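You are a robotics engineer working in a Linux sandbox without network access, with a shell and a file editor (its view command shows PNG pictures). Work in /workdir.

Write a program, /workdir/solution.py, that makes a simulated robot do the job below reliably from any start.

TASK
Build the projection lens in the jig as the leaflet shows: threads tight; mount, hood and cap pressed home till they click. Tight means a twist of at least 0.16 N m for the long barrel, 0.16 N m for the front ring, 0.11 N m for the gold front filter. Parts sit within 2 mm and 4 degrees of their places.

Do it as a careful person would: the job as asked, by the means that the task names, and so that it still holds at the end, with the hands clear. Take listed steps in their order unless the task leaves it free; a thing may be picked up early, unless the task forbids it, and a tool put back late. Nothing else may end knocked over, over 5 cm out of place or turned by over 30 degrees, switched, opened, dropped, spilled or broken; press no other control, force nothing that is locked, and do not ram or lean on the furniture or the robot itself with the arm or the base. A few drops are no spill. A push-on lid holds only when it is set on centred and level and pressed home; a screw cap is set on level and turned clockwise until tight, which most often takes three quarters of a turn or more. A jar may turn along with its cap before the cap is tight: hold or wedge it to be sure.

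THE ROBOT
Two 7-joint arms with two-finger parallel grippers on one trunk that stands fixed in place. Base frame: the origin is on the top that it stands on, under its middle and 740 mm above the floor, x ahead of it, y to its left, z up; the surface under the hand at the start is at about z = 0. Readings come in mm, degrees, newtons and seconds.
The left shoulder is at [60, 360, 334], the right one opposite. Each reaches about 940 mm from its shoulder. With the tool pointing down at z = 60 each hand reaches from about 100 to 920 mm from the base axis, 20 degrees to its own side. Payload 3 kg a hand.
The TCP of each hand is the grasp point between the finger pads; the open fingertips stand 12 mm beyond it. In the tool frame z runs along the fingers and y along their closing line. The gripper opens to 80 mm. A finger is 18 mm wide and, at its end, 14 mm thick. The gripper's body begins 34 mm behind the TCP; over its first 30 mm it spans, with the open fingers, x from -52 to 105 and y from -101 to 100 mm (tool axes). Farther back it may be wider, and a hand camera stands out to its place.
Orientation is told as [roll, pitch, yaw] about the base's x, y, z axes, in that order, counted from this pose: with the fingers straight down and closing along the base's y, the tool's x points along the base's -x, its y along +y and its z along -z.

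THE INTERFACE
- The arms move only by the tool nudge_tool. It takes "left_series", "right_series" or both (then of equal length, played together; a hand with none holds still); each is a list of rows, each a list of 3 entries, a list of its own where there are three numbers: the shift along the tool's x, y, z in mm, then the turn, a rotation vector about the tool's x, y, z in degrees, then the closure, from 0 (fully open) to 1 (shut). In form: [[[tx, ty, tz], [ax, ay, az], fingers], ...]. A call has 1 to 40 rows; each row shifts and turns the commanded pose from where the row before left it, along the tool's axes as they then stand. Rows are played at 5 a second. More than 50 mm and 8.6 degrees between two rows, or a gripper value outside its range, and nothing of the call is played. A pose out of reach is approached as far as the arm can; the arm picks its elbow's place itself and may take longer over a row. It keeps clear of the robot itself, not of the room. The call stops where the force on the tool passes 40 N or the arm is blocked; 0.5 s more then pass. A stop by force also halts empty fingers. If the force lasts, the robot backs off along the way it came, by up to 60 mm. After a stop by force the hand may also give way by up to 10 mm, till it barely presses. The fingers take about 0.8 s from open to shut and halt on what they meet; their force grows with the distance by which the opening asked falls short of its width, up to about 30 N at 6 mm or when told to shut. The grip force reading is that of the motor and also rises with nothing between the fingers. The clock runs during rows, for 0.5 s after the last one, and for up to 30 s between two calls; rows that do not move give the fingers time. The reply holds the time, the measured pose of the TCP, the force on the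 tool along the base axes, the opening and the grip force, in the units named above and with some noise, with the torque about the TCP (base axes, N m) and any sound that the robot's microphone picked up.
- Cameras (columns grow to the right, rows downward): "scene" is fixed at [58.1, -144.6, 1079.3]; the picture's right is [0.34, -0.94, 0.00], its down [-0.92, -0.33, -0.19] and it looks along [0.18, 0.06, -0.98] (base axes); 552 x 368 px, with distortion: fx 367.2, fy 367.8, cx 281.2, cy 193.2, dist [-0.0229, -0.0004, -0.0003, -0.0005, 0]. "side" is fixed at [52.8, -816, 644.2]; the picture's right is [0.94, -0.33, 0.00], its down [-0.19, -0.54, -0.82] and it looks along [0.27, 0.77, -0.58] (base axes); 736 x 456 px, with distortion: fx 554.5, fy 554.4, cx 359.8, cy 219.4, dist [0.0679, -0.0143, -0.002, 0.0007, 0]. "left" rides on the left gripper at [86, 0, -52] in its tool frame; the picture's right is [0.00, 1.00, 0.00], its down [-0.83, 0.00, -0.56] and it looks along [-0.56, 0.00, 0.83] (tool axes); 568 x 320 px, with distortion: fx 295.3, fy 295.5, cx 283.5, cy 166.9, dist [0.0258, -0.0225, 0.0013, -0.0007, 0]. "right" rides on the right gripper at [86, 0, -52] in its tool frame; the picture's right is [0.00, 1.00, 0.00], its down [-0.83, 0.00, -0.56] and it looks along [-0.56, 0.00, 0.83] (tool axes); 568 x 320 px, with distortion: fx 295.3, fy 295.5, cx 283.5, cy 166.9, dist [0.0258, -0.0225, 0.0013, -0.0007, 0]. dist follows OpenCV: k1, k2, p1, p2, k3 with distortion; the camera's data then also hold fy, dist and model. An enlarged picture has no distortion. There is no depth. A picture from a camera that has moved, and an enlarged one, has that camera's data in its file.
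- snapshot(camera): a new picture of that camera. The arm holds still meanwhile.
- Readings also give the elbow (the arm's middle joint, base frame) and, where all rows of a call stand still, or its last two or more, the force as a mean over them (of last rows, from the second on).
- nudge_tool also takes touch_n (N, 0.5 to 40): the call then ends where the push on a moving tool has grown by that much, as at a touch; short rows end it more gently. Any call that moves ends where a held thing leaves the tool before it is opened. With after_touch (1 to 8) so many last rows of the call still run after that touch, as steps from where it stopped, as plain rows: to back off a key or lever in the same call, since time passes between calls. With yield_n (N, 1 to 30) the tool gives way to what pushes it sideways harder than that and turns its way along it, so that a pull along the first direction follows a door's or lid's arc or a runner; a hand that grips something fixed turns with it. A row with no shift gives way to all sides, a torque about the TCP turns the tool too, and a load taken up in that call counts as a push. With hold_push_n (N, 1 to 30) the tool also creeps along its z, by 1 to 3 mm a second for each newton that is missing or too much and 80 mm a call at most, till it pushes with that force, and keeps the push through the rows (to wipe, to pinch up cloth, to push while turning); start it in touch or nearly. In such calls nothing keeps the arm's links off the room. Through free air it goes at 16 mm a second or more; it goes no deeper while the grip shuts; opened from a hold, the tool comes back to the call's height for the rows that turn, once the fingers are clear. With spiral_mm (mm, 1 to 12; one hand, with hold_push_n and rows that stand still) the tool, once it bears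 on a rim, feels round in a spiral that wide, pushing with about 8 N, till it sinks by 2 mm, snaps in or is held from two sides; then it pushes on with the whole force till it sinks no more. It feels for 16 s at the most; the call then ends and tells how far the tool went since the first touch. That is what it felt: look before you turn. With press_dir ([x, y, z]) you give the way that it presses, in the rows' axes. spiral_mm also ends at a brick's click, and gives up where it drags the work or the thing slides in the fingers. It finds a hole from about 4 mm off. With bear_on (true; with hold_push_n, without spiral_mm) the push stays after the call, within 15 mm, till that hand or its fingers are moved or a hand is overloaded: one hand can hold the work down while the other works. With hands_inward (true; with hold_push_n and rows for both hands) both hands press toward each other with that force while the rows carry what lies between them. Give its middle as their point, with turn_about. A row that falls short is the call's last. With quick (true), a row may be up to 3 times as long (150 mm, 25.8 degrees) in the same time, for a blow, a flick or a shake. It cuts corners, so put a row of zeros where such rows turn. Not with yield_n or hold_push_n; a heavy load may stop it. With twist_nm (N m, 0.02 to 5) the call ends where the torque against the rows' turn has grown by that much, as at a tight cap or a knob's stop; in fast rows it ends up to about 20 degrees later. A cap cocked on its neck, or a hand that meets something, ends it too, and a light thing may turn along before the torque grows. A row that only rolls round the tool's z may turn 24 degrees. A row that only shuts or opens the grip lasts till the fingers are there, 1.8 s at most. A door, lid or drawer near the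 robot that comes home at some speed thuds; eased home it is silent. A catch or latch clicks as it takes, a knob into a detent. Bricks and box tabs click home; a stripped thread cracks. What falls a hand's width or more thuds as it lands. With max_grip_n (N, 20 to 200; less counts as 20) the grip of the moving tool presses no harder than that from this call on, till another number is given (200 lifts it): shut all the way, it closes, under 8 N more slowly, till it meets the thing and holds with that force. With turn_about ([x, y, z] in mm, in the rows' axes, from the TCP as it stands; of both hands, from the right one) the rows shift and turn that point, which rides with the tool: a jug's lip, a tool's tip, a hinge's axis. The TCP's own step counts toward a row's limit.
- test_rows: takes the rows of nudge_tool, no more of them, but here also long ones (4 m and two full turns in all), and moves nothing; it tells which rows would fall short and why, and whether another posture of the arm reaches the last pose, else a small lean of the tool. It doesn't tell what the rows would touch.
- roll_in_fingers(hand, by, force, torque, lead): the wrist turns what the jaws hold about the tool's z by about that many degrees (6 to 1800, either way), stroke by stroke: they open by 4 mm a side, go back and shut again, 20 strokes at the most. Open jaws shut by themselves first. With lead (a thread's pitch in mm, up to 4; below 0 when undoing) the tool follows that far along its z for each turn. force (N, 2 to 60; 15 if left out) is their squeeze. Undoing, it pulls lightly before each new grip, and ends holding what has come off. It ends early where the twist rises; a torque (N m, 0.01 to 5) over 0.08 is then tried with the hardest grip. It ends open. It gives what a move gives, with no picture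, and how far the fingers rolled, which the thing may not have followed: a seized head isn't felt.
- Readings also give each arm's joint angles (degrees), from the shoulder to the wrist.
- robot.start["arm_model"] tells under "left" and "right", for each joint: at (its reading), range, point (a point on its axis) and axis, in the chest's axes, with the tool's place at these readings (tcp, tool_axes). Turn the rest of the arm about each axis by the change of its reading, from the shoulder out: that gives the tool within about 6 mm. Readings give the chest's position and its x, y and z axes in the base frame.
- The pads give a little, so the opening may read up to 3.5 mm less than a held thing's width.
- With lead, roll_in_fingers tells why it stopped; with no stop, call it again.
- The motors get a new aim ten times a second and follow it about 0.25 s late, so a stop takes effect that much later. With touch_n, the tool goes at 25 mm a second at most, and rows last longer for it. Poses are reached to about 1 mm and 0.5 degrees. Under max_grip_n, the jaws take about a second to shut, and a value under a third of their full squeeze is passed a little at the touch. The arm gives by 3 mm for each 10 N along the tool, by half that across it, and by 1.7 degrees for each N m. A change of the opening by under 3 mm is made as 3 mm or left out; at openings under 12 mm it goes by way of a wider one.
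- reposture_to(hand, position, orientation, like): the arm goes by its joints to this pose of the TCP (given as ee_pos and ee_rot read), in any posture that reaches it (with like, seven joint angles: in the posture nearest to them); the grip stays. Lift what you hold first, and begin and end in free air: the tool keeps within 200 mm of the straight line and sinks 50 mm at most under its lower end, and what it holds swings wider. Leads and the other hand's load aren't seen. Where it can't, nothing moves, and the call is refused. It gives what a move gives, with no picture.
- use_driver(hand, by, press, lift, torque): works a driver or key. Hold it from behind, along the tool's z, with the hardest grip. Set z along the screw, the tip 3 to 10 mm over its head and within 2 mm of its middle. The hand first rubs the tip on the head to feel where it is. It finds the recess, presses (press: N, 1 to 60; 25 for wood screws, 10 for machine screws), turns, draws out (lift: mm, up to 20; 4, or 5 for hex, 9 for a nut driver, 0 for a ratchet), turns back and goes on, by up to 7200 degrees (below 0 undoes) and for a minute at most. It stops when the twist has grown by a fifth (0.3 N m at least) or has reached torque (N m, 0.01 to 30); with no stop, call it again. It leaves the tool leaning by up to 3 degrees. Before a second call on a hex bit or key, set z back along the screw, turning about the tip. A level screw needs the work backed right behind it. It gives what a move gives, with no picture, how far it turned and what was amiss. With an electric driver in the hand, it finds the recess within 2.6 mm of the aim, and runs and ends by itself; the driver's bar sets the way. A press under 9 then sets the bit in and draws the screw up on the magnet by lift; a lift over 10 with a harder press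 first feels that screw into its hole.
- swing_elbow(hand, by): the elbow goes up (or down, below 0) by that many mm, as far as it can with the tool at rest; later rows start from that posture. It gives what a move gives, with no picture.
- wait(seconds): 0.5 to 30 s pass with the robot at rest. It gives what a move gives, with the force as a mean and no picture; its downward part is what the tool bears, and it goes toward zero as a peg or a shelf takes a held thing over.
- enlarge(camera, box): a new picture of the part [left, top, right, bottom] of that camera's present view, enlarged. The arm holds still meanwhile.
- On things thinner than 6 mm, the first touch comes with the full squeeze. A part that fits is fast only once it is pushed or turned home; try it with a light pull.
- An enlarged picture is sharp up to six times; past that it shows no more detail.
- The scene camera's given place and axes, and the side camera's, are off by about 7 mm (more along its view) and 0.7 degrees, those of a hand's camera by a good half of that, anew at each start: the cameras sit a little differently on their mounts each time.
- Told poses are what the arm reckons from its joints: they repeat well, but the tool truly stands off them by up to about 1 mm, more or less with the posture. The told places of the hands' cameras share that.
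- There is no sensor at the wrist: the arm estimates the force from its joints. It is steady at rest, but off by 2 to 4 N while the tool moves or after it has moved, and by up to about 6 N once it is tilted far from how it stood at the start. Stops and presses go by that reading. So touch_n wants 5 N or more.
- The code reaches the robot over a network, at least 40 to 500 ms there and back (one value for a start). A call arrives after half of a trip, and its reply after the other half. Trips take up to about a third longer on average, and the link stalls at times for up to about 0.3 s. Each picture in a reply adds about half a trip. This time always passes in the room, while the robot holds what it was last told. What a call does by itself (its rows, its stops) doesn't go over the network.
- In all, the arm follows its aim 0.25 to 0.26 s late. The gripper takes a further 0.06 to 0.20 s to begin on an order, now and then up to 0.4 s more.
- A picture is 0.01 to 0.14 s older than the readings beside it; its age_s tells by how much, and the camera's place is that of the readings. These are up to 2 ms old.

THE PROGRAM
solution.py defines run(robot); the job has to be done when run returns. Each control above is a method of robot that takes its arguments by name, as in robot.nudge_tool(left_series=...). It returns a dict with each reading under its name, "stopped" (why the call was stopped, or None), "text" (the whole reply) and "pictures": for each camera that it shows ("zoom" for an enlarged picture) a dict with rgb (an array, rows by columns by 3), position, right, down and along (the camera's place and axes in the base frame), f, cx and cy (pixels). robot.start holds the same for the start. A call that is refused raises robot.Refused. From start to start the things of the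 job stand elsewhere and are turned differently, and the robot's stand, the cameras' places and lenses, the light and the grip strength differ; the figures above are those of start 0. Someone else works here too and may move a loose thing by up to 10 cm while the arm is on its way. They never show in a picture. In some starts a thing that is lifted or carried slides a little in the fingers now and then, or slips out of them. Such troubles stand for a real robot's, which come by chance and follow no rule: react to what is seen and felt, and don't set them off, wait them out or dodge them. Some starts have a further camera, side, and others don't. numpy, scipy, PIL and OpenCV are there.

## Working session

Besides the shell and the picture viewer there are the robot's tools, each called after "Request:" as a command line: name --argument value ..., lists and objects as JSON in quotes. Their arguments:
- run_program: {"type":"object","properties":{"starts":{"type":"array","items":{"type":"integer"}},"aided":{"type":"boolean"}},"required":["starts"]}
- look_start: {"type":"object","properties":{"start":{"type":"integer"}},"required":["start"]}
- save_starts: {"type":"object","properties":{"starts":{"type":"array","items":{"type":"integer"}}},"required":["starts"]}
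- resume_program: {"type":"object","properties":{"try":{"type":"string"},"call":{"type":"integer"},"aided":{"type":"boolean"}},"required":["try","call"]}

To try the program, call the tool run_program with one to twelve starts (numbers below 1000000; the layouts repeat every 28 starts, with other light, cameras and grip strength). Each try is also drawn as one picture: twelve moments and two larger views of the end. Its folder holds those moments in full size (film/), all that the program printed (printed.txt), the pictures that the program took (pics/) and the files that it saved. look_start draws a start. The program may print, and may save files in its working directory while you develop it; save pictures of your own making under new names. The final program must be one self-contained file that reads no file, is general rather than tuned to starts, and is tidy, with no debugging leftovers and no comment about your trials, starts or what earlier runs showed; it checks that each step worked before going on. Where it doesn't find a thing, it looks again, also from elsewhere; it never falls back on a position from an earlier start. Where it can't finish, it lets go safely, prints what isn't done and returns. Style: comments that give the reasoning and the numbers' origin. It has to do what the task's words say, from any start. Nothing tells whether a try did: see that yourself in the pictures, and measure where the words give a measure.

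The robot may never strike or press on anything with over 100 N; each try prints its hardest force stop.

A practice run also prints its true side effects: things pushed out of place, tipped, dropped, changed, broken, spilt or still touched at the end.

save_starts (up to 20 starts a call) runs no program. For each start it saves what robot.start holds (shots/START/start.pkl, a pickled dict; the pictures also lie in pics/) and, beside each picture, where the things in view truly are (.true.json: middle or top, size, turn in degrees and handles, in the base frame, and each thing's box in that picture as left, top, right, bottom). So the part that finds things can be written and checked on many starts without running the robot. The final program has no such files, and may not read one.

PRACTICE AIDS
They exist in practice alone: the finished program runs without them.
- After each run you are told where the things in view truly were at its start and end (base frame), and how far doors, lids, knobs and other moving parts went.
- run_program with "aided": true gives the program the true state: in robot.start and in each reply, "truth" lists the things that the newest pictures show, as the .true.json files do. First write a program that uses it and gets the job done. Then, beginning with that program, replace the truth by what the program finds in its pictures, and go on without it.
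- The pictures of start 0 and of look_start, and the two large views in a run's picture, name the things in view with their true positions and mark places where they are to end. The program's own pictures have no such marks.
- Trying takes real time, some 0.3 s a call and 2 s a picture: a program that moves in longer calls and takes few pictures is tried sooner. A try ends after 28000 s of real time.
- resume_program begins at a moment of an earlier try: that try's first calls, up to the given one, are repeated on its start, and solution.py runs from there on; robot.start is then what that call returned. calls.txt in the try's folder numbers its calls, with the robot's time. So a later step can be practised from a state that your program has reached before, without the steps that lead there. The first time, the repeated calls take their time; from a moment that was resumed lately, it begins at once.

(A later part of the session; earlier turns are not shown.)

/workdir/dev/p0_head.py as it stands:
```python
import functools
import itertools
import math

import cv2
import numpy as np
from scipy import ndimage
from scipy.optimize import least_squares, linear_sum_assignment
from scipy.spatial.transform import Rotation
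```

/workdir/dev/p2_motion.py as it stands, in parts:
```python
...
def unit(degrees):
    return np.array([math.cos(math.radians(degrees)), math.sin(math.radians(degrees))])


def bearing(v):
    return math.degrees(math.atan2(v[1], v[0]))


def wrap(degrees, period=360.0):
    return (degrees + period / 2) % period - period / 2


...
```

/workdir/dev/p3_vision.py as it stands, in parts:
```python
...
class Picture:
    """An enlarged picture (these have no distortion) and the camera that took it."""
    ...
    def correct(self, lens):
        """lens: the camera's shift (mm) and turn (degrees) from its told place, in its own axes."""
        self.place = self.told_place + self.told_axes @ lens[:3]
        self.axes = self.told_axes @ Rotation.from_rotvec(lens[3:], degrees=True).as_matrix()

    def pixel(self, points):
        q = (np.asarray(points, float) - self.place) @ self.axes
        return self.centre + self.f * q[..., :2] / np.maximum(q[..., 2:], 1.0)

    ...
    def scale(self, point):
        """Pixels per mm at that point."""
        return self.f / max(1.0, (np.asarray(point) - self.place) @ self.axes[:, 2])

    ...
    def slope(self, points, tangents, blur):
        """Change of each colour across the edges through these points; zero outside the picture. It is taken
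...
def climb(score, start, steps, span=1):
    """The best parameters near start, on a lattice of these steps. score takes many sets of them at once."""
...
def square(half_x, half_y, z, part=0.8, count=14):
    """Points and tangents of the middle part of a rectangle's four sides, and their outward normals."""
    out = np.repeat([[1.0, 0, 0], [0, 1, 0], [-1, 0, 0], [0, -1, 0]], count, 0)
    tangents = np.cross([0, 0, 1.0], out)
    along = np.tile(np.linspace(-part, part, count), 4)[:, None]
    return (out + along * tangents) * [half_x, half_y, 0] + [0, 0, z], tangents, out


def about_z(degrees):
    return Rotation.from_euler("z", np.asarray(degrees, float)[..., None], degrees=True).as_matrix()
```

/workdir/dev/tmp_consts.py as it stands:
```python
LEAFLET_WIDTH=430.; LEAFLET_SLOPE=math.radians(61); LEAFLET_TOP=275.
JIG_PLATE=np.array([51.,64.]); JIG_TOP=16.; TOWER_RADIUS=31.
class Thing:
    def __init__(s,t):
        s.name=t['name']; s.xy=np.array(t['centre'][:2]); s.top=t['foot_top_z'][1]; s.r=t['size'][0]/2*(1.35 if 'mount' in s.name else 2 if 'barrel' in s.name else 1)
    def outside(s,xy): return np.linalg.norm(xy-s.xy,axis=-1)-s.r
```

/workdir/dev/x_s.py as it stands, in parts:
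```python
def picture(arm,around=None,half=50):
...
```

Request:
run_program --starts '[100,101,102,103,104,105,106,107,108,109]' --aided true

```text
start 100: the program ran to its end; ended at 132 s after 102 calls; force stops 0; side effects: none; picture: runs/039_start100/film.png
truly, at the start (base frame, mm): gold lens cell middle [514.0, 334.0, 8.0], turned -87.0 degrees; spacer ring middle [118.0, 224.0, 7.0], turned -131.0 degrees; red lens cell middle [442.0, 415.0, 8.0], turned -37.0 degrees; aperture stop middle [393.0, -45.0, 7.0], turned -129.0 degrees; green lens cell middle [254.0, 504.0, 8.0], turned -53.0 degrees; spacer ring middle [275.0, -58.0, 7.0], turned 120.0 degrees; blue lens cell middle [441.0, 232.0, 8.0], turned -142.0 degrees; aperture ring middle [499.0, 83.0, 8.0], turned -25.0 degrees; orange trim ring middle [363.0, -133.0, 6.0], turned 111.0 degrees; ribbed focus ring middle [151.0, 36.0, 22.0], turned -144.0 degrees; square lens mount middle [320.0, 265.0, 10.0], turned -3.0 degrees; long barrel middle [480.0, -335.0, 25.0], turned 69.0 degrees; front ring middle [514.0, -216.0, 10.0], turned 142.0 degrees; gold front filter middle [348.0, -334.0, 7.0], turned 82.0 degrees; lens hood middle [499.0, -29.0, 14.0], turned -161.0 degrees; white lens cap middle [269.0, -207.0, 8.0], turned 135.0 degrees
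truly, at the end (base frame, mm): gold lens cell middle [514.0, 334.0, 8.0], turned -87.0 degrees; spacer ring middle [118.0, 224.0, 7.0], turned -131.0 degrees; red lens cell middle [442.0, 415.0, 8.0], turned -37.0 degrees; aperture stop middle [393.0, -45.0, 7.0], turned -129.0 degrees; green lens cell middle [254.0, 504.0, 8.0], turned -53.0 degrees; spacer ring middle [275.0, -58.0, 7.0], turned 120.0 degrees; blue lens cell middle [441.0, 232.0, 8.0], turned -142.0 degrees; aperture ring middle [499.0, 83.0, 8.0], turned -25.0 degrees; orange trim ring middle [363.0, -133.0, 6.0], turned 111.0 degrees; ribbed focus ring middle [151.0, 36.0, 22.0], turned -144.0 degrees; square lens mount middle [320.0, 265.0, 10.0], turned -3.0 degrees; long barrel middle [480.0, -335.0, 25.0], turned 69.0 degrees; front ring middle [514.0, -216.0, 10.0], turned 142.0 degrees; gold front filter middle [348.0, -334.0, 7.0], turned 82.0 degrees; lens hood middle [499.0, -29.0, 14.0], turned -161.0 degrees; white lens cap middle [269.0, -207.0, 8.0], turned 135.0 degrees

start 101: the program ran to its end; ended at 137 s after 99 calls; force stops 0; side effects: none; picture: runs/039_start101/film.png
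truly, at the start (base frame, mm): gold lens cell middle [326.0, 55.0, 8.0], turned 151.0 degrees; spacer ring middle [398.0, 171.0, 7.0], turned -22.0 degrees; red lens cell middle [128.0, -45.0, 8.0], turned -164.0 degrees; aperture stop middle [161.0, -143.0, 7.0], turned -52.0 degrees; green lens cell middle [396.0, 44.0, 8.0], turned 104.0 degrees; spacer ring middle [280.0, 170.0, 7.0], turned 89.0 degrees; blue lens cell middle [220.0, 79.0, 8.0], turned -50.0 degrees; aperture ring middle [240.0, -413.0, 8.0], turned -148.0 degrees; orange trim ring middle [101.0, -234.0, 6.0], turned 41.0 degrees; ribbed focus ring middle [335.0, -483.0, 22.0], turned 72.0 degrees; square lens mount middle [290.0, -191.0, 10.0], turned -36.0 degrees; long barrel middle [446.0, -440.0, 25.0], turned -94.0 degrees; front ring middle [221.0, -41.0, 10.0], turned -59.0 degrees; gold front filter middle [388.0, -309.0, 7.0], turned 134.0 degrees; lens hood middle [418.0, -196.0, 14.0], turned -7.0 degrees; white lens cap middle [285.0, -325.0, 8.0], turned -96.0 degrees
truly, at the end (base frame, mm): gold lens cell middle [326.0, 55.0, 8.0], turned 151.0 degrees; spacer ring middle [398.0, 171.0, 7.0], turned -22.0 degrees; red lens cell middle [128.0, -45.0, 8.0], turned -164.0 degrees; aperture stop middle [161.0, -143.0, 7.0], turned -52.0 degrees; green lens cell middle [396.0, 44.0, 8.0], turned 104.0 degrees; spacer ring middle [280.0, 170.0, 7.0], turned 89.0 degrees; blue lens cell middle [220.0, 79.0, 8.0], turned -50.0 degrees; aperture ring middle [240.0, -413.0, 8.0], turned -148.0 degrees; orange trim ring middle [101.0, -234.0, 6.0], turned 41.0 degrees; ribbed focus ring middle [335.0, -483.0, 22.0], turned 72.0 degrees; square lens mount middle [290.0, -191.0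, 10.0], turned -36.0 degrees; long barrel middle [446.0, -440.0, 25.0], turned -94.0 degrees; front ring middle [221.0, -41.0, 10.0], turned -59.0 degrees; gold front filter middle [388.0, -309.0, 7.0], turned 134.0 degrees; lens hood middle [418.0, -196.0, 14.0], turned -7.0 degrees; white lens cap middle [285.0, -325.0, 8.0], turned -96.0 degrees

start 102: the program ran to its end; ended at 108 s after 94 calls; force stops 0; side effects: none; picture: runs/039_start102/film.png
truly, at the start (base frame, mm): gold lens cell middle [197.0, -50.0, 8.0], turned 175.0 degrees; spacer ring middle [268.0, -50.0, 7.0], turned 6.0 degrees; red lens cell middle [264.0, 111.0, 8.0], turned -10.0 degrees; aperture stop middle [209.0, 293.0, 7.0], turned -66.0 degrees; green lens cell middle [347.0, 99.0, 8.0], turned 89.0 degrees; spacer ring middle [155.0, 113.0, 7.0], turned -178.0 degrees; blue lens cell middle [427.0, -20.0, 8.0], turned -27.0 degrees; aperture ring middle [340.0, -260.0, 8.0], turned 98.0 degrees; orange trim ring middle [140.0, -251.0, 6.0], turned -171.0 degrees; ribbed focus ring middle [635.0, -502.0, 22.0], turned -118.0 degrees; square lens mount middle [504.0, -30.0, 10.0], turned -107.0 degrees; long barrel middle [410.0, -443.0, 25.0], turned 75.0 degrees; front ring middle [268.0, -165.0, 10.0], turned 102.0 degrees; gold front filter middle [485.0, -233.0, 7.0], turned 15.0 degrees; lens hood middle [502.0, -124.0, 14.0], turned 138.0 degrees; white lens cap middle [294.0, -434.0, 8.0], turned -180.0 degrees
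truly, at the end (base frame, mm): gold lens cell middle [197.0, -50.0, 8.0], turned 175.0 degrees; spacer ring middle [268.0, -50.0, 7.0], turned 6.0 degrees; red lens cell middle [264.0, 111.0, 8.0], turned -10.0 degrees; aperture stop middle [209.0, 293.0, 7.0], turned -66.0 degrees; green lens cell middle [347.0, 99.0, 8.0], turned 89.0 degrees; spacer ring middle [155.0, 113.0, 7.0], turned -178.0 degrees; blue lens cell middle [427.0, -20.0, 8.0], turned -27.0 degrees; aperture ring middle [340.0, -260.0, 8.0], turned 98.0 degrees; orange trim ring middle [140.0, -251.0, 6.0], turned -171.0 degrees; ribbed focus ring middle [635.0, -502.0, 22.0], turned -118.0 degrees; square lens mount middle [504.0, -30.0, 10.0], turned -107.0 degrees; long barrel middle [410.0, -443.0, 25.0], turned 75.0 degrees; front ring middle [268.0, -165.0, 10.0], turned 102.0 degrees; gold front filter middle [485.0, -233.0, 7.0], turned 15.0 degrees; lens hood middle [502.0, -124.0, 14.0], turned 138.0 degrees; white lens cap middle [294.0, -434.0, 8.0], turned -180.0 degrees

start 103: the program ran to its end; ended at 100 s after 102 calls; force stops 0; side effects: none; picture: runs/039_start103/film.png
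truly, at the start (base frame, mm): gold lens cell middle [442.0, 169.0, 8.0], turned 162.0 degrees; spacer ring middle [172.0, 175.0, 7.0], turned -14.0 degrees; red lens cell middle [246.0, 302.0, 8.0], turned 30.0 degrees; aperture stop middle [487.0, 101.0, 7.0], turned -32.0 degrees; green lens cell middle [417.0, 278.0, 8.0], turned -131.0 degrees; spacer ring middle [359.0, -171.0, 7.0], turned -56.0 degrees; blue lens cell middle [601.0, 250.0, 8.0], turned 8.0 degrees; aperture ring middle [267.0, -168.0, 8.0], turned 110.0 degrees; orange trim ring middle [550.0, -410.0, 6.0], turned 114.0 degrees; ribbed focus ring middle [458.0, -260.0, 22.0], turned -105.0 degrees; square lens mount middle [263.0, 144.0, 10.0], turned 153.0 degrees; long barrel middle [324.0, -396.0, 25.0], turned 67.0 degrees; front ring middle [436.0, -147.0, 10.0], turned -177.0 degrees; gold front filter middle [273.0, -257.0, 7.0], turned 110.0 degrees; lens hood middle [507.0, -7.0, 14.0], turned 40.0 degrees; white lens cap middle [625.0, -301.0, 8.0], turned -11.0 degrees
truly, at the end (base frame, mm): gold lens cell middle [442.0, 169.0, 8.0], turned 162.0 degrees; spacer ring middle [172.0, 175.0, 7.0], turned -14.0 degrees; red lens cell middle [246.0, 302.0, 8.0], turned 30.0 degrees; aperture stop middle [487.0, 101.0, 7.0], turned -32.0 degrees; green lens cell middle [417.0, 278.0, 8.0], turned -131.0 degrees; spacer ring middle [359.0, -171.0, 7.0], turned -56.0 degrees; blue lens cell middle [601.0, 250.0, 8.0], turned 8.0 degrees; aperture ring middle [267.0, -168.0, 8.0], turned 110.0 degrees; orange trim ring middle [550.0, -410.0, 6.0], turned 114.0 degrees; ribbed focus ring middle [458.0, -260.0, 22.0], turned -105.0 degrees; square lens mount middle [263.0, 144.0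, 10.0], turned 153.0 degrees; long barrel middle [324.0, -396.0, 25.0], turned 67.0 degrees; front ring middle [436.0, -147.0, 10.0], turned -177.0 degrees; gold front filter middle [273.0, -257.0, 7.0], turned 110.0 degrees; lens hood middle [507.0, -7.0, 14.0], turned 40.0 degrees; white lens cap middle [625.0, -301.0, 8.0], turned -11.0 degrees

start 104: the program ran to its end; ended at 122 s after 100 calls; force stops 0; side effects: none; picture: runs/039_start104/film.png
truly, at the start (base frame, mm): gold lens cell middle [243.0, 250.0, 8.0], turned -171.0 degrees; spacer ring middle [285.0, 127.0, 7.0], turned -90.0 degrees; red lens cell middle [193.0, 160.0, 8.0], turned 46.0 degrees; aperture stop middle [599.0, 251.0, 7.0], turned -143.0 degrees; green lens cell middle [454.0, 105.0, 8.0], turned -125.0 degrees; spacer ring middle [254.0, 55.0, 7.0], turned 81.0 degrees; blue lens cell middle [530.0, 68.0, 8.0], turned -12.0 degrees; aperture ring middle [388.0, 186.0, 8.0], turned 106.0 degrees; orange trim ring middle [271.0, -83.0, 6.0], turned 133.0 degrees; ribbed focus ring middle [475.0, -288.0, 22.0], turned -72.0 degrees; square lens mount middle [174.0, 83.0, 10.0], turned 75.0 degrees; long barrel middle [519.0, -395.0, 25.0], turned 66.0 degrees; front ring middle [335.0, -224.0, 10.0], turned -144.0 degrees; gold front filter middle [187.0, -142.0, 7.0], turned 0.0 degrees; lens hood middle [513.0, -29.0, 14.0], turned -149.0 degrees; white lens cap middle [367.0, -423.0, 8.0], turned 8.0 degrees
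truly, at the end (base frame, mm): gold lens cell middle [243.0, 250.0, 8.0], turned -171.0 degrees; spacer ring middle [285.0, 127.0, 7.0], turned -90.0 degrees; red lens cell middle [193.0, 160.0, 8.0], turned 46.0 degrees; aperture stop middle [599.0, 251.0, 7.0], turned -143.0 degrees; green lens cell middle [454.0, 105.0, 8.0], turned -125.0 degrees; spacer ring middle [254.0, 55.0, 7.0], turned 81.0 degrees; blue lens cell middle [530.0, 68.0, 8.0], turned -12.0 degrees; aperture ring middle [388.0, 186.0, 8.0], turned 106.0 degrees; orange trim ring middle [271.0, -83.0, 6.0], turned 133.0 degrees; ribbed focus ring middle [475.0, -288.0, 22.0], turned -72.0 degrees; square lens mount middle [174.0, 83.0, 10.0], turned 75.0 degrees; long barrel middle [519.0, -395.0, 25.0], turned 66.0 degrees; front ring middle [335.0, -224.0, 10.0], turned -144.0 degrees; gold front filter middle [187.0, -142.0, 7.0], turned 0.0 degrees; lens hood middle [513.0, -29.0, 14.0], turned -149.0 degrees; white lens cap middle [367.0, -423.0, 8.0], turned 8.0 degrees

start 105: the program ran to its end; ended at 113 s after 96 calls; force stops 0; side effects: none; picture: runs/039_start105/film.png
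truly, at the start (base frame, mm): gold lens cell middle [499.0, -50.0, 8.0], turned 74.0 degrees; spacer ring middle [103.0, -38.0, 7.0], turned -127.0 degrees; red lens cell middle [510.0, 29.0, 8.0], turned 15.0 degrees; aperture stop middle [190.0, -45.0, 7.0], turned 163.0 degrees; green lens cell middle [362.0, 141.0, 8.0], turned -124.0 degrees; spacer ring middle [201.0, 161.0, 7.0], turned 97.0 degrees; blue lens cell middle [234.0, -164.0, 8.0], turned -145.0 degrees; aperture ring middle [301.0, -380.0, 8.0], turned -91.0 degrees; orange trim ring middle [470.0, -573.0, 6.0], turned -13.0 degrees; ribbed focus ring middle [559.0, -426.0, 22.0], turned -18.0 degrees; square lens mount middle [254.0, 267.0, 10.0], turned 101.0 degrees; long barrel middle [436.0, -259.0, 25.0], turned 50.0 degrees; front ring middle [238.0, -470.0, 10.0], turned -170.0 degrees; gold front filter middle [252.0, -294.0, 7.0], turned 17.0 degrees; lens hood middle [501.0, -149.0, 14.0], turned 98.0 degrees; white lens cap middle [324.0, -470.0, 8.0], turned -155.0 degrees
truly, at the end (base frame, mm): gold lens cell middle [499.0, -50.0, 8.0], turned 74.0 degrees; spacer ring middle [103.0, -38.0, 7.0], turned -127.0 degrees; red lens cell middle [510.0, 29.0, 8.0], turned 15.0 degrees; aperture stop middle [190.0, -45.0, 7.0], turned 163.0 degrees; green lens cell middle [362.0, 141.0, 8.0], turned -124.0 degrees; spacer ring middle [201.0, 161.0, 7.0], turned 97.0 degrees; blue lens cell middle [234.0, -164.0, 8.0], turned -145.0 degrees; aperture ring middle [301.0, -380.0, 8.0], turned -91.0 degrees; orange trim ring middle [470.0, -573.0, 6.0], turned -13.0 degrees; ribbed focus ring middle [559.0, -426.0, 22.0], turned -18.0 degrees; square lens mount middle [254.0, 267.0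, 10.0], turned 101.0 degrees; long barrel middle [436.0, -259.0, 25.0], turned 50.0 degrees; front ring middle [238.0, -470.0, 10.0], turned -170.0 degrees; gold front filter middle [252.0, -294.0, 7.0], turned 17.0 degrees; lens hood middle [501.0, -149.0, 14.0], turned 98.0 degrees; white lens cap middle [324.0, -470.0, 8.0], turned -155.0 degrees

start 106: the program ran to its end; ended at 130 s after 102 calls; force stops 0; side effects: none; picture: runs/039_start106/film.png
truly, at the start (base frame, mm): gold lens cell middle [360.0, 181.0, 8.0], turned -77.0 degrees; spacer ring middle [458.0, 105.0, 7.0], turned 69.0 degrees; red lens cell middle [310.0, 416.0, 8.0], turned 165.0 degrees; aperture stop middle [175.0, 100.0, 7.0], turned -46.0 degrees; green lens cell middle [432.0, 247.0, 8.0], turned -33.0 degrees; spacer ring middle [282.0, 25.0, 7.0], turned 1.0 degrees; blue lens cell middle [496.0, -68.0, 8.0], turned -60.0 degrees; aperture ring middle [181.0, -161.0, 8.0], turned -88.0 degrees; orange trim ring middle [174.0, -298.0, 6.0], turned 74.0 degrees; ribbed focus ring middle [519.0, -240.0, 22.0], turned -174.0 degrees; square lens mount middle [233.0, 251.0, 10.0], turned 110.0 degrees; long barrel middle [491.0, -378.0, 25.0], turned 177.0 degrees; front ring middle [314.0, -248.0, 10.0], turned 12.0 degrees; gold front filter middle [430.0, -289.0, 7.0], turned 48.0 degrees; lens hood middle [475.0, -148.0, 14.0], turned -85.0 degrees; white lens cap middle [376.0, -410.0, 8.0], turned 56.0 degrees
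truly, at the end (base frame, mm): gold lens cell middle [360.0, 181.0, 8.0], turned -77.0 degrees; spacer ring middle [458.0, 105.0, 7.0], turned 69.0 degrees; red lens cell middle [310.0, 416.0, 8.0], turned 165.0 degrees; aperture stop middle [175.0, 100.0, 7.0], turned -46.0 degrees; green lens cell middle [432.0, 247.0, 8.0], turned -33.0 degrees; spacer ring middle [282.0, 25.0, 7.0], turned 1.0 degrees; blue lens cell middle [496.0, -68.0, 8.0], turned -60.0 degrees; aperture ring middle [181.0, -161.0, 8.0], turned -88.0 degrees; orange trim ring middle [174.0, -298.0, 6.0], turned 74.0 degrees; ribbed focus ring middle [519.0, -240.0, 22.0], turned -174.0 degrees; square lens mount middle [233.0, 251.0, 10.0], turned 110.0 degrees; long barrel middle [491.0, -378.0, 25.0], turned 177.0 degrees; front ring middle [314.0, -248.0, 10.0], turned 12.0 degrees; gold front filter middle [430.0, -289.0, 7.0], turned 48.0 degrees; lens hood middle [475.0, -148.0, 14.0], turned -85.0 degrees; white lens cap middle [376.0, -410.0, 8.0], turned 56.0 degrees

start 107: the program ran to its end; ended at 131 s after 100 calls; force stops 0; side effects: none; picture: runs/039_start107/film.png
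truly, at the start (base frame, mm): gold lens cell middle [290.0, -45.0, 8.0], turned 1.0 degrees; spacer ring middle [301.0, 96.0, 7.0], turned 70.0 degrees; red lens cell middle [138.0, 55.0, 8.0], turned 165.0 degrees; aperture stop middle [426.0, 99.0, 7.0], turned -133.0 degrees; green lens cell middle [393.0, -9.0, 8.0], turned 102.0 degrees; spacer ring middle [515.0, -166.0, 7.0], turned -8.0 degrees; blue lens cell middle [502.0, -20.0, 8.0], turned -24.0 degrees; aperture ring middle [190.0, -326.0, 8.0], turned 67.0 degrees; orange trim ring middle [613.0, -527.0, 6.0], turned 74.0 degrees; ribbed focus ring middle [532.0, -437.0, 22.0], turned 43.0 degrees; square lens mount middle [169.0, -29.0, 10.0], turned 5.0 degrees; long barrel middle [468.0, -278.0, 25.0], turned 7.0 degrees; front ring middle [343.0, -291.0, 10.0], turned -106.0 degrees; gold front filter middle [314.0, -410.0, 7.0], turned -58.0 degrees; lens hood middle [267.0, -130.0, 14.0], turned 171.0 degrees; white lens cap middle [320.0, -544.0, 8.0], turned 105.0 degrees
truly, at the end (base frame, mm): gold lens cell middle [290.0, -45.0, 8.0], turned 1.0 degrees; spacer ring middle [301.0, 96.0, 7.0], turned 70.0 degrees; red lens cell middle [138.0, 55.0, 8.0], turned 165.0 degrees; aperture stop middle [426.0, 99.0, 7.0], turned -133.0 degrees; green lens cell middle [393.0, -9.0, 8.0], turned 102.0 degrees; spacer ring middle [515.0, -166.0, 7.0], turned -8.0 degrees; blue lens cell middle [502.0, -20.0, 8.0], turned -24.0 degrees; aperture ring middle [190.0, -326.0, 8.0], turned 67.0 degrees; orange trim ring middle [613.0, -527.0, 6.0], turned 74.0 degrees; ribbed focus ring middle [532.0, -437.0, 22.0], turned 43.0 degrees; square lens mount middle [169.0, -29.0, 10.0], turned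 5.0 degrees; long barrel middle [468.0, -278.0, 25.0], turned 7.0 degrees; front ring middle [343.0, -291.0, 10.0], turned -106.0 degrees; gold front filter middle [314.0, -410.0, 7.0], turned -58.0 degrees; lens hood middle [267.0, -130.0, 14.0], turned 171.0 degrees; white lens cap middle [320.0, -544.0, 8.0], turned 105.0 degrees

start 108: the program ran to its end; ended at 153 s after 106 calls; force stops 0; side effects: none; picture: runs/039_start108/film.png
truly, at the start (base frame, mm): gold lens cell middle [370.0, 145.0, 8.0], turned 13.0 degrees; spacer ring middle [237.0, -9.0, 7.0], turned 99.0 degrees; red lens cell middle [189.0, 105.0, 8.0], turned 134.0 degrees; aperture stop middle [408.0, 222.0, 7.0], turned 8.0 degrees; green lens cell middle [207.0, 339.0, 8.0], turned -62.0 degrees; spacer ring middle [403.0, 343.0, 7.0], turned -22.0 degrees; blue lens cell middle [460.0, -96.0, 8.0], turned 74.0 degrees; aperture ring middle [456.0, 70.0, 8.0], turned -47.0 degrees; orange trim ring middle [93.0, -62.0, 6.0], turned 101.0 degrees; ribbed focus ring middle [323.0, -157.0, 22.0], turned -41.0 degrees; square lens mount middle [318.0, 248.0, 10.0], turned 14.0 degrees; long barrel middle [445.0, -230.0, 25.0], turned -104.0 degrees; front ring middle [160.0, -252.0, 10.0], turned 78.0 degrees; gold front filter middle [244.0, -253.0, 7.0], turned 33.0 degrees; lens hood middle [331.0, -287.0, 14.0], turned -168.0 degrees; white lens cap middle [560.0, -326.0, 8.0], turned 126.0 degrees
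truly, at the end (base frame, mm): gold lens cell middle [370.0, 145.0, 8.0], turned 13.0 degrees; spacer ring middle [237.0, -9.0, 7.0], turned 99.0 degrees; red lens cell middle [189.0, 105.0, 8.0], turned 134.0 degrees; aperture stop middle [408.0, 222.0, 7.0], turned 8.0 degrees; green lens cell middle [207.0, 339.0, 8.0], turned -62.0 degrees; spacer ring middle [403.0, 343.0, 7.0], turned -22.0 degrees; blue lens cell middle [460.0, -96.0, 8.0], turned 74.0 degrees; aperture ring middle [456.0, 70.0, 8.0], turned -47.0 degrees; orange trim ring middle [93.0, -62.0, 6.0], turned 101.0 degrees; ribbed focus ring middle [323.0, -157.0, 22.0], turned -41.0 degrees; square lens mount middle [318.0, 248.0, 10.0], turned 14.0 degrees; long barrel middle [445.0, -230.0, 25.0], turned -104.0 degrees; front ring middle [160.0, -252.0, 10.0], turned 78.0 degrees; gold front filter middle [244.0, -253.0, 7.0], turned 33.0 degrees; lens hood middle [331.0, -287.0, 14.0], turned -168.0 degrees; white lens cap middle [560.0, -326.0, 8.0], turned 126.0 degrees

start 109: the program ran to its end; ended at 110 s after 102 calls; force stops 0; side effects: none; picture: runs/039_start109/film.png
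truly, at the start (base frame, mm): gold lens cell middle [511.0, 192.0, 8.0], turned -63.0 degrees; spacer ring middle [349.0, 92.0, 7.0], turned 8.0 degrees; red lens cell middle [468.0, 368.0, 8.0], turned -77.0 degrees; aperture stop middle [277.0, -137.0, 7.0], turned -17.0 degrees; green lens cell middle [309.0, 312.0, 8.0], turned 87.0 degrees; spacer ring middle [515.0, -18.0, 7.0], turned 58.0 degrees; blue lens cell middle [430.0, 153.0, 8.0], turned -141.0 degrees; aperture ring middle [230.0, -400.0, 8.0], turned -53.0 degrees; orange trim ring middle [145.0, -59.0, 6.0], turned 117.0 degrees; ribbed focus ring middle [501.0, -399.0, 22.0], turned 157.0 degrees; square lens mount middle [330.0, 201.0, 10.0], turned 80.0 degrees; long barrel middle [448.0, -156.0, 25.0], turned -6.0 degrees; front ring middle [523.0, -244.0, 10.0], turned -146.0 degrees; gold front filter middle [208.0, -309.0, 7.0], turned -89.0 degrees; lens hood middle [350.0, -429.0, 14.0], turned 12.0 degrees; white lens cap middle [348.0, -262.0, 8.0], turned -75.0 degrees
truly, at the end (base frame, mm): gold lens cell middle [511.0, 192.0, 8.0], turned -63.0 degrees; spacer ring middle [349.0, 92.0, 7.0], turned 8.0 degrees; red lens cell middle [468.0, 368.0, 8.0], turned -77.0 degrees; aperture stop middle [277.0, -137.0, 7.0], turned -17.0 degrees; green lens cell middle [309.0, 312.0, 8.0], turned 87.0 degrees; spacer ring middle [515.0, -18.0, 7.0], turned 58.0 degrees; blue lens cell middle [430.0, 153.0, 8.0], turned -141.0 degrees; aperture ring middle [230.0, -400.0, 8.0], turned -53.0 degrees; orange trim ring middle [145.0, -59.0, 6.0], turned 117.0 degrees; ribbed focus ring middle [501.0, -399.0, 22.0], turned 157.0 degrees; square lens mount middle [330.0, 201.0, 10.0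], turned 80.0 degrees; long barrel middle [448.0, -156.0, 25.0], turned -6.0 degrees; front ring middle [523.0, -244.0, 10.0], turned -146.0 degrees; gold front filter middle [208.0, -309.0, 7.0], turned -89.0 degrees; lens hood middle [350.0, -429.0, 14.0], turned 12.0 degrees; white lens cap middle [348.0, -262.0, 8.0], turned -75.0 degrees
```

```bash
cd /workdir
cat > dev/off.py <<'EOF'
import pickle,json,glob,numpy as np,cv2,sys,time,os
os.chdir('/workdir')
for f in ('p0_head.py','p1_parts.py' if os.path.exists('dev/p1_parts.py') else 'tmp_consts.py','p2_motion.py','p3_vision.py','p4_survey.py'): exec(compile(open('dev/'+f).read(),f,'exec'))
def load(s): return pickle.load(open(f'runs/039_start{s}/survey.pkl','rb'))
def pic(d,lens=np.zeros(6)): return Picture(d['data'],lens,d['fingers'])
def sheet(ims,cols,size=None,name='pics/a.png'):
    ims=[cv2.resize(np.ascontiguousarray(i).astype(np.uint8),size,interpolation=cv2.INTER_AREA) if size else i.astype(np.uint8) for i in ims]
    while len(ims)%cols: ims.append(ims[0]*0)
    cv2.imwrite(name,np.vstack([np.hstack(ims[i:i+cols]) for i in range(0,len(ims),cols)])[...,::-1])
EOF
cat > t10.py <<'EOF'
exec(open('dev/off.py').read())
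ims=[]
for s in range(100,110):
    S,T=load(s); P=np.array([t['centre'][:2] for t in T]); n=np.zeros(len(T),int); x=[]
    for d in S:
        if d['tag']=='part':
            e=np.linalg.norm(P-d['xy'],axis=1)
            if e.min()<32: n[e.argmin()]+=1
            else: x.append((d['xy'].tolist(),round(d['half'])))
    print(s,''.join(map(str,n)),x,[d['J'] for d in S if d['tag']=='jig'][0],S[1]['data']['rgb'].shape)
    if s in(100,101,103,104,106,108): ims+=[d['data']['rgb'] for d in S if d['tag']=='leaf']
sheet(ims,2,(568,319))
EOF
python3 t10.py; head -7 runs/039_start100/log.txt
```

```text
100 3224234442433243 [([468.0, -382.0], 26)] [390.  78.] (319, 568, 3)
101 4423533222323252 [] [340. -75.] (319, 568, 3)
102 3332423411313342 [] [ 390. -122.] (319, 568, 3)
103 4324452323314252 [([316.0, -436.0], 24)] [395. -20.] (319, 568, 3)
104 2332434434324331 [] [391. -21.] (319, 568, 3)
105 4233433212242232 [([418.0, -306.0], 26), ([416.0, -302.0], 25)] [ 392. -124.] (319, 568, 3)
106 5423424323235431 [] [390. -20.] (319, 568, 3)
107 4524334212363231 [] [ 390. -126.] (319, 568, 3)
108 4234234425442243 [([454.0, -194.0], 25), ([442.0, -272.0], 24)] [343.  30.] (319, 568, 3)
109 3433334222553224 [] [388. -23.] (319, 568, 3)
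[390.0, 78.0] 3 59
left [383.53, 83.53, 138.26, -40.52, 0.0] [382.8, 85.0, 138.5]
left [388.01, 72.69, 111.82, -110.52, 0.0] [388.1, 72.9, 111.7]
left [384.33, 78.05, 111.82, -180.52, 0.0] [384.7, 77.4, 111.8]
left [379.4, 49.69, 163.37, -110.52, 20.0] [379.1, 49.8, 163.1]
left [425.33, 47.8, 100.26, -40.52, 25.0] [425.8, 47.3, 100.4]
left [394.93, 80.79, 111.82, 29.48, 0.0] [394.8, 81.1, 111.9]
```

View /workdir/pics/a.png

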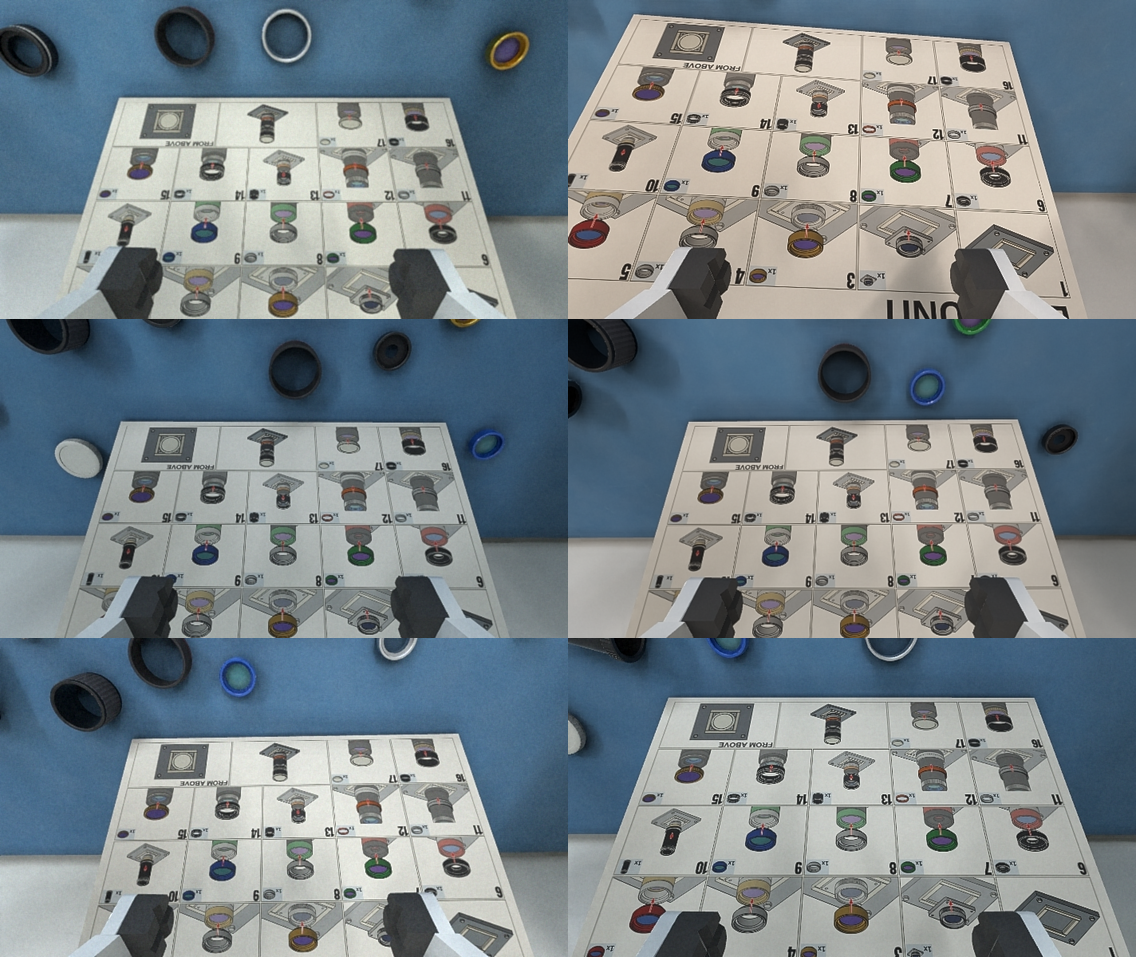

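```bash
cd /workdir; cat > t10.py <<'EOF'
exec(open('dev/off.py').read())
FRAME_OUTER,FRAME_INNER,FRAME_TOP,PLATE_TOP=35.3,27.3,15.,10.
def fit_jig(picture, near, yaw, dz=0.0):
    """x, y, z and yaw of the jig in this one picture, from the rims of the pale frame round its pocket."""
    outer, inner = square(FRAME_OUTER, FRAME_OUTER, 0), square(FRAME_INNER, FRAME_INNER, 0)
    points, tangents, walls = np.vstack([outer[0], inner[0]]), np.vstack([outer[1], -inner[1]]), np.vstack([outer[2], -inner[2]])
    # Where the camera sees a wall of the frame, the pale patch ends at that wall's foot, else at its top.
    facing = ((((picture.place - np.r_[near, FRAME_TOP]) @ about_z(yaw)) - points) * walls).sum(1) > 0
    points[:, 2] = np.where(facing, PLATE_TOP, FRAME_TOP)
    def score(poses, blur):
        turn = about_z(poses[:, 3]).transpose(0, 2, 1)
        step = picture.slope(points @ turn + poses[:, None, :3], tangents @ turn, blur)[..., 0]*SG
        return (step / (abs(step) + 0.04)).mean(1)
    pose = np.r_[near, dz, yaw]
    pose, _ = climb(lambda p: score(np.c_[p[:,:2],np.full(len(p),dz),np.full(len(p),yaw)], 4), pose[:2], 1.5, span=10); pose=np.r_[pose,dz,yaw]
    for blur, steps in ((4, (1, 1, 2, 1.5)), (2, (0.4, 0.4, 0.6, 0.4)), (1.2, (0.15, 0.15, 0.2, 0.15)),(1.2, (0.05, 0.05, 0.07, 0.05))):
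        pose, fit = climb(lambda poses: score(poses, blur), pose, np.array(steps))
    return pose, fit
def calibrate(pics,J):
    fits=[fit_jig(p,J,0.) for p in pics]
    seen=[(np.r_[f[:2],f[2]+FRAME_TOP]-p.place)@p.axes for p,(f,_) in zip(pics,fits)]
    def res(x):
        o=[x[3:6]*.2,x[:3]*.02]
        for p,q,(f,_) in zip(pics,seen,fits):
            p.correct(x[:6]); e=(x[6:9]-p.place)@p.axes-q*(1+x[9]); u=q/np.linalg.norm(q); o.append(e-.6*u*(e@u))
            d=p.axes@p.told_axes.T@np.r_[unit(f[3]),0]; o.append([wrap(bearing(d)-x[10])*.7])
        return np.concatenate(o+[[x[9]*30]])
    r=least_squares(res,np.r_[np.zeros(6),J,15,0,0],loss='soft_l1',f_scale=.5); 
    return r.x,np.sqrt(np.mean(r.fun**2)),min(f for _,f in fits)
if __name__=='__main__':
  SG=float(sys.argv[1]); out={}
  for s in range(100,110):
    S,T=load(s)
    for h in('left','right'):
        D=[d for d in S if d['tag']=='jig' and d['arm']==h]; t0=time.time()
        x,rms,f=calibrate([pic(d) for d in D],D[0]['J']); out[s,h]=x
        print(s,h[0],x[:6].round(2),x[6:9].round(1),x[9].round(4),x[10].round(1),'rms %.2f fit %.2f t %.1f'%(rms,f,time.time()-t0))
  pickle.dump(out,open('cal.pkl','wb'))
EOF
python3 t10.py 1 | head -2; python3 t10.py -1
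```

```text
100 l [ 1.47 -0.55  0.38 -0.37  0.06 -0.09] [390.6  80.2  16.1] -0.0026 -0.1 rms 0.12 fit 0.60 t 0.3
100 r [ 2.41  3.8   1.43  0.21 -0.13  0.08] [391.1  80.3  16.2] 0.0014 -0.3 rms 0.14 fit 0.64 t 0.3
100 l [ 3.05  1.39  3.79  0.16 -0.46  1.01] [399.1  87.7  17.8] -0.0139 -0.9 rms 2.67 fit 0.34 t 0.4
100 r [-30.63  -8.65  36.     1.62  10.4   -0.26] [398.2  76.  -14.3] -0.0075 5.3 rms 2.02 fit 0.35 t 0.4
101 l [-12.1  -17.75  29.35  -4.73   3.99  -0.28] [341.5 -69.5   5.3] -0.0696 2.5 rms 3.10 fit 0.38 t 0.4
101 r [-20.55  -8.09  28.51   0.62   7.57   0.14] [345.5 -68.8  -8.8] -0.0152 3.5 rms 2.76 fit 0.36 t 0.4
102 l [-3.95  3.35  7.87  0.83  1.25 -0.83] [ 397.7 -113.1   18.5] 0.0016 1.5 rms 2.67 fit 0.38 t 0.4
102 r [-5.07  1.48  6.9   1.44  1.39 -0.22] [ 397.3 -113.2   15.4] -0.0069 1.4 rms 2.71 fit 0.38 t 0.4
103 l [-5.55 -2.86  0.76 -0.27  1.7  -0.04] [399.2 -12.6  18.2] -0.034 1.3 rms 2.61 fit 0.37 t 0.4
103 r [-20.25   4.78  14.38   4.42   5.08  -2.07] [401.1 -18.6   3.6] -0.0147 4.1 rms 1.75 fit 0.36 t 0.4
104 l [-0.73 -2.09 -0.22 -0.72 -0.69 -0.09] [396.6 -12.7  12.2] -0.0166 -0.1 rms 2.39 fit 0.36 t 0.4
104 r [-31.74  -0.17  32.2    4.21   8.69  -0.53] [397.7 -22.5 -12.9] -0.0023 4.8 rms 1.92 fit 0.32 t 0.4
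105 l [-4.6  -0.72  4.9   0.44  1.77 -0.12] [ 397.7 -112.7   18.8] -0.0224 1.5 rms 2.59 fit 0.37 t 0.3
105 r [-10.27 -29.72  30.88  -7.74   2.46   1.41] [ 400.8 -119.9    1.1] -0.039 -0.9 rms 2.33 fit 0.36 t 0.4
106 l [-2.98  3.37 -1.9   0.41 -0.05  0.43] [398.2 -12.   18.3] -0.002 0.4 rms 0.33 fit 0.38 t 0.3
106 r [-21.59  -4.41  30.13   3.43   7.16   0.08] [396.1 -22.  -13.8] -0.0249 3.1 rms 2.78 fit 0.33 t 0.4
107 l [-2.39  0.16 -7.24  1.22 -0.   -0.33] [ 397.2 -111.9   17.6] 0.0036 0.7 rms 0.29 fit 0.39 t 0.4
107 r [-14.26   5.36  18.98   3.73   4.9   -1.14] [ 397.3 -116.9    7.5] -0.0206 3.2 rms 2.11 fit 0.38 t 0.4
108 l [-5.690e+00 -9.200e-01  1.012e+01  1.000e-02  1.910e+00 -5.600e-01] [349.4  36.   19.1] -0.0485 1.6 rms 2.40 fit 0.38 t 0.4
108 r [ -5.25 -34.13  36.09  -8.85  -0.11   1.25] [350.7  29.5  -1.6] -0.0452 -1.4 rms 3.23 fit 0.36 t 0.4
109 l [ 3.45  1.72  9.67  0.69  0.2  -1.44] [397.1 -11.5  17. ] -0.0028 1.5 rms 2.93 fit 0.37 t 0.4
109 r [-0.12  4.78  6.54  1.39  0.79 -0.64] [397.9 -11.5  14.9] -0.0076 1.2 rms 2.59 fit 0.35 t 0.3
```

```bash
cd /workdir; python3 t10.py 1 | cut -c1-120; cat > t11.py <<'EOF'
exec(open('dev/off.py').read())
cal=pickle.load(open('cal.pkl','rb')); ims=[]
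for s in (100,101,105,106):
    S,T=load(s)
    for t in T:
        D=[d for d in S if d['tag']=='part' and np.linalg.norm(d['xy']-t['centre'][:2])<32]; d=D[0]
        p=pic(d,cal[s,d['arm']][:6]); u=p.pixel(t['centre']); h=p.scale(t['centre'])*40
        M=np.array([[85/h/2,0,85/2-u[0]*85/h/2],[0,85/h/2,85/2-u[1]*85/h/2]]); ims.append(cv2.warpAffine(cv2.GaussianBlur(p.rgb,(0,0),.7),M*2,(170,170)))
sheet(ims,8)
EOF
python3 t11.py
```

```text
100 l [ 1.47 -0.55  0.38 -0.37  0.06 -0.09] [390.6  80.2  16.1] -0.0026 -0.1 rms 0.12 fit 0.60 t 0.3
100 r [ 2.41  3.8   1.43  0.21 -0.13  0.08] [391.1  80.3  16.2] 0.0014 -0.3 rms 0.14 fit 0.64 t 0.3
101 l [ 4.42 -5.61  2.9  -0.02 -0.29  0.11] [340.1 -69.7  16.1] -0.0001 -0.0 rms 0.12 fit 0.61 t 0.3
101 r [ 2.25  1.73 -1.37 -0.17  0.52 -0.18] [339.4 -68.8  15.5] -0.0011 -0.0 rms 0.13 fit 0.61 t 0.3
102 l [ 0.32  0.72  6.05  0.15 -0.04  0.02] [ 389.8 -120.5   15.8] 0.0024 -0.1 rms 0.07 fit 0.63 t 0.3
102 r [-0.33 -1.32  0.84  0.08  0.21 -0.14] [ 389.  -120.    15.2] -0.001 0.5 rms 0.15 fit 0.61 t 0.3
103 l [ 0.04 -4.01 -5.9  -0.48  0.08 -0.19] [390.6 -19.6  15.9] -0.0015 0.3 rms 0.17 fit 0.62 t 0.3
103 r [-0.55 -1.04 -4.88  0.35  0.05  0.15] [391.6 -20.2  15.9] -0.0005 -0.3 rms 0.14 fit 0.54 t 0.3
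104 l [ -1.38   1.98 -10.15  -0.11  -0.11  -0.09] [390.1 -20.8  16.4] -0.0011 0.0 rms 0.14 fit 0.65 t 0.3
104 r [ 0.85 -1.48 -0.15 -0.24 -0.56  0.35] [389.2 -20.9  15.7] -0.0008 -0.3 rms 0.21 fit 0.57 t 0.3
105 l [ 0.54 -2.32  0.38  0.17  0.31 -0.16] [ 389.4 -119.7   16.4] -0.0007 0.2 rms 0.11 fit 0.63 t 0.3
105 r [ 3.   -2.24  5.33 -0.15 -0.1   0.32] [ 390.9 -118.7   16.4] 0.0027 -0.9 rms 0.13 fit 0.58 t 0.4
106 l [-3.7   1.25 -2.48 -0.26  0.19 -0.24] [389.7 -20.4  16. ] 0.0004 0.6 rms 0.15 fit 0.62 t 0.3
106 r [ 2.36 -3.58 -6.07 -0.78  0.01  0.08] [388.6 -19.8  16.3] -0.0048 0.2 rms 0.45 fit 0.57 t 0.3
107 l [-2.58 -2.06 -8.3   0.49 -0.05  0.32] [ 389.  -120.3   15.4] -0.0015 0.0 rms 0.14 fit 0.60 t 0.3
107 r [ 2.05 -0.97  2.68 -0.14  0.5   0.25] [ 388.9 -119.8   16. ] -0.0013 -0.4 rms 0.13 fit 0.60 t 0.3
108 l [ 2.19 -1.79  1.49  0.   -0.45  0.23] [340.9  29.6  16.1] 0.0014 -0.5 rms 0.23 fit 0.59 t 0.3
108 r [ 0.1  -1.71  9.84  0.12  0.12 -0.02] [340.9  29.2  15.4] 0.0014 -0.0 rms 0.14 fit 0.60 t 0.4
109 l [3.72 0.68 6.42 0.19 0.03 0.01] [389.3 -19.6  15.8] 0.0008 0.4 rms 0.11 fit 0.65 t 0.3
109 r [ 3.96  2.07  0.26 -0.03 -0.26  0.07] [389.5 -18.4  15. ] 0.0006 -0.3 rms 0.13 fit 0.69 t 0.3
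```

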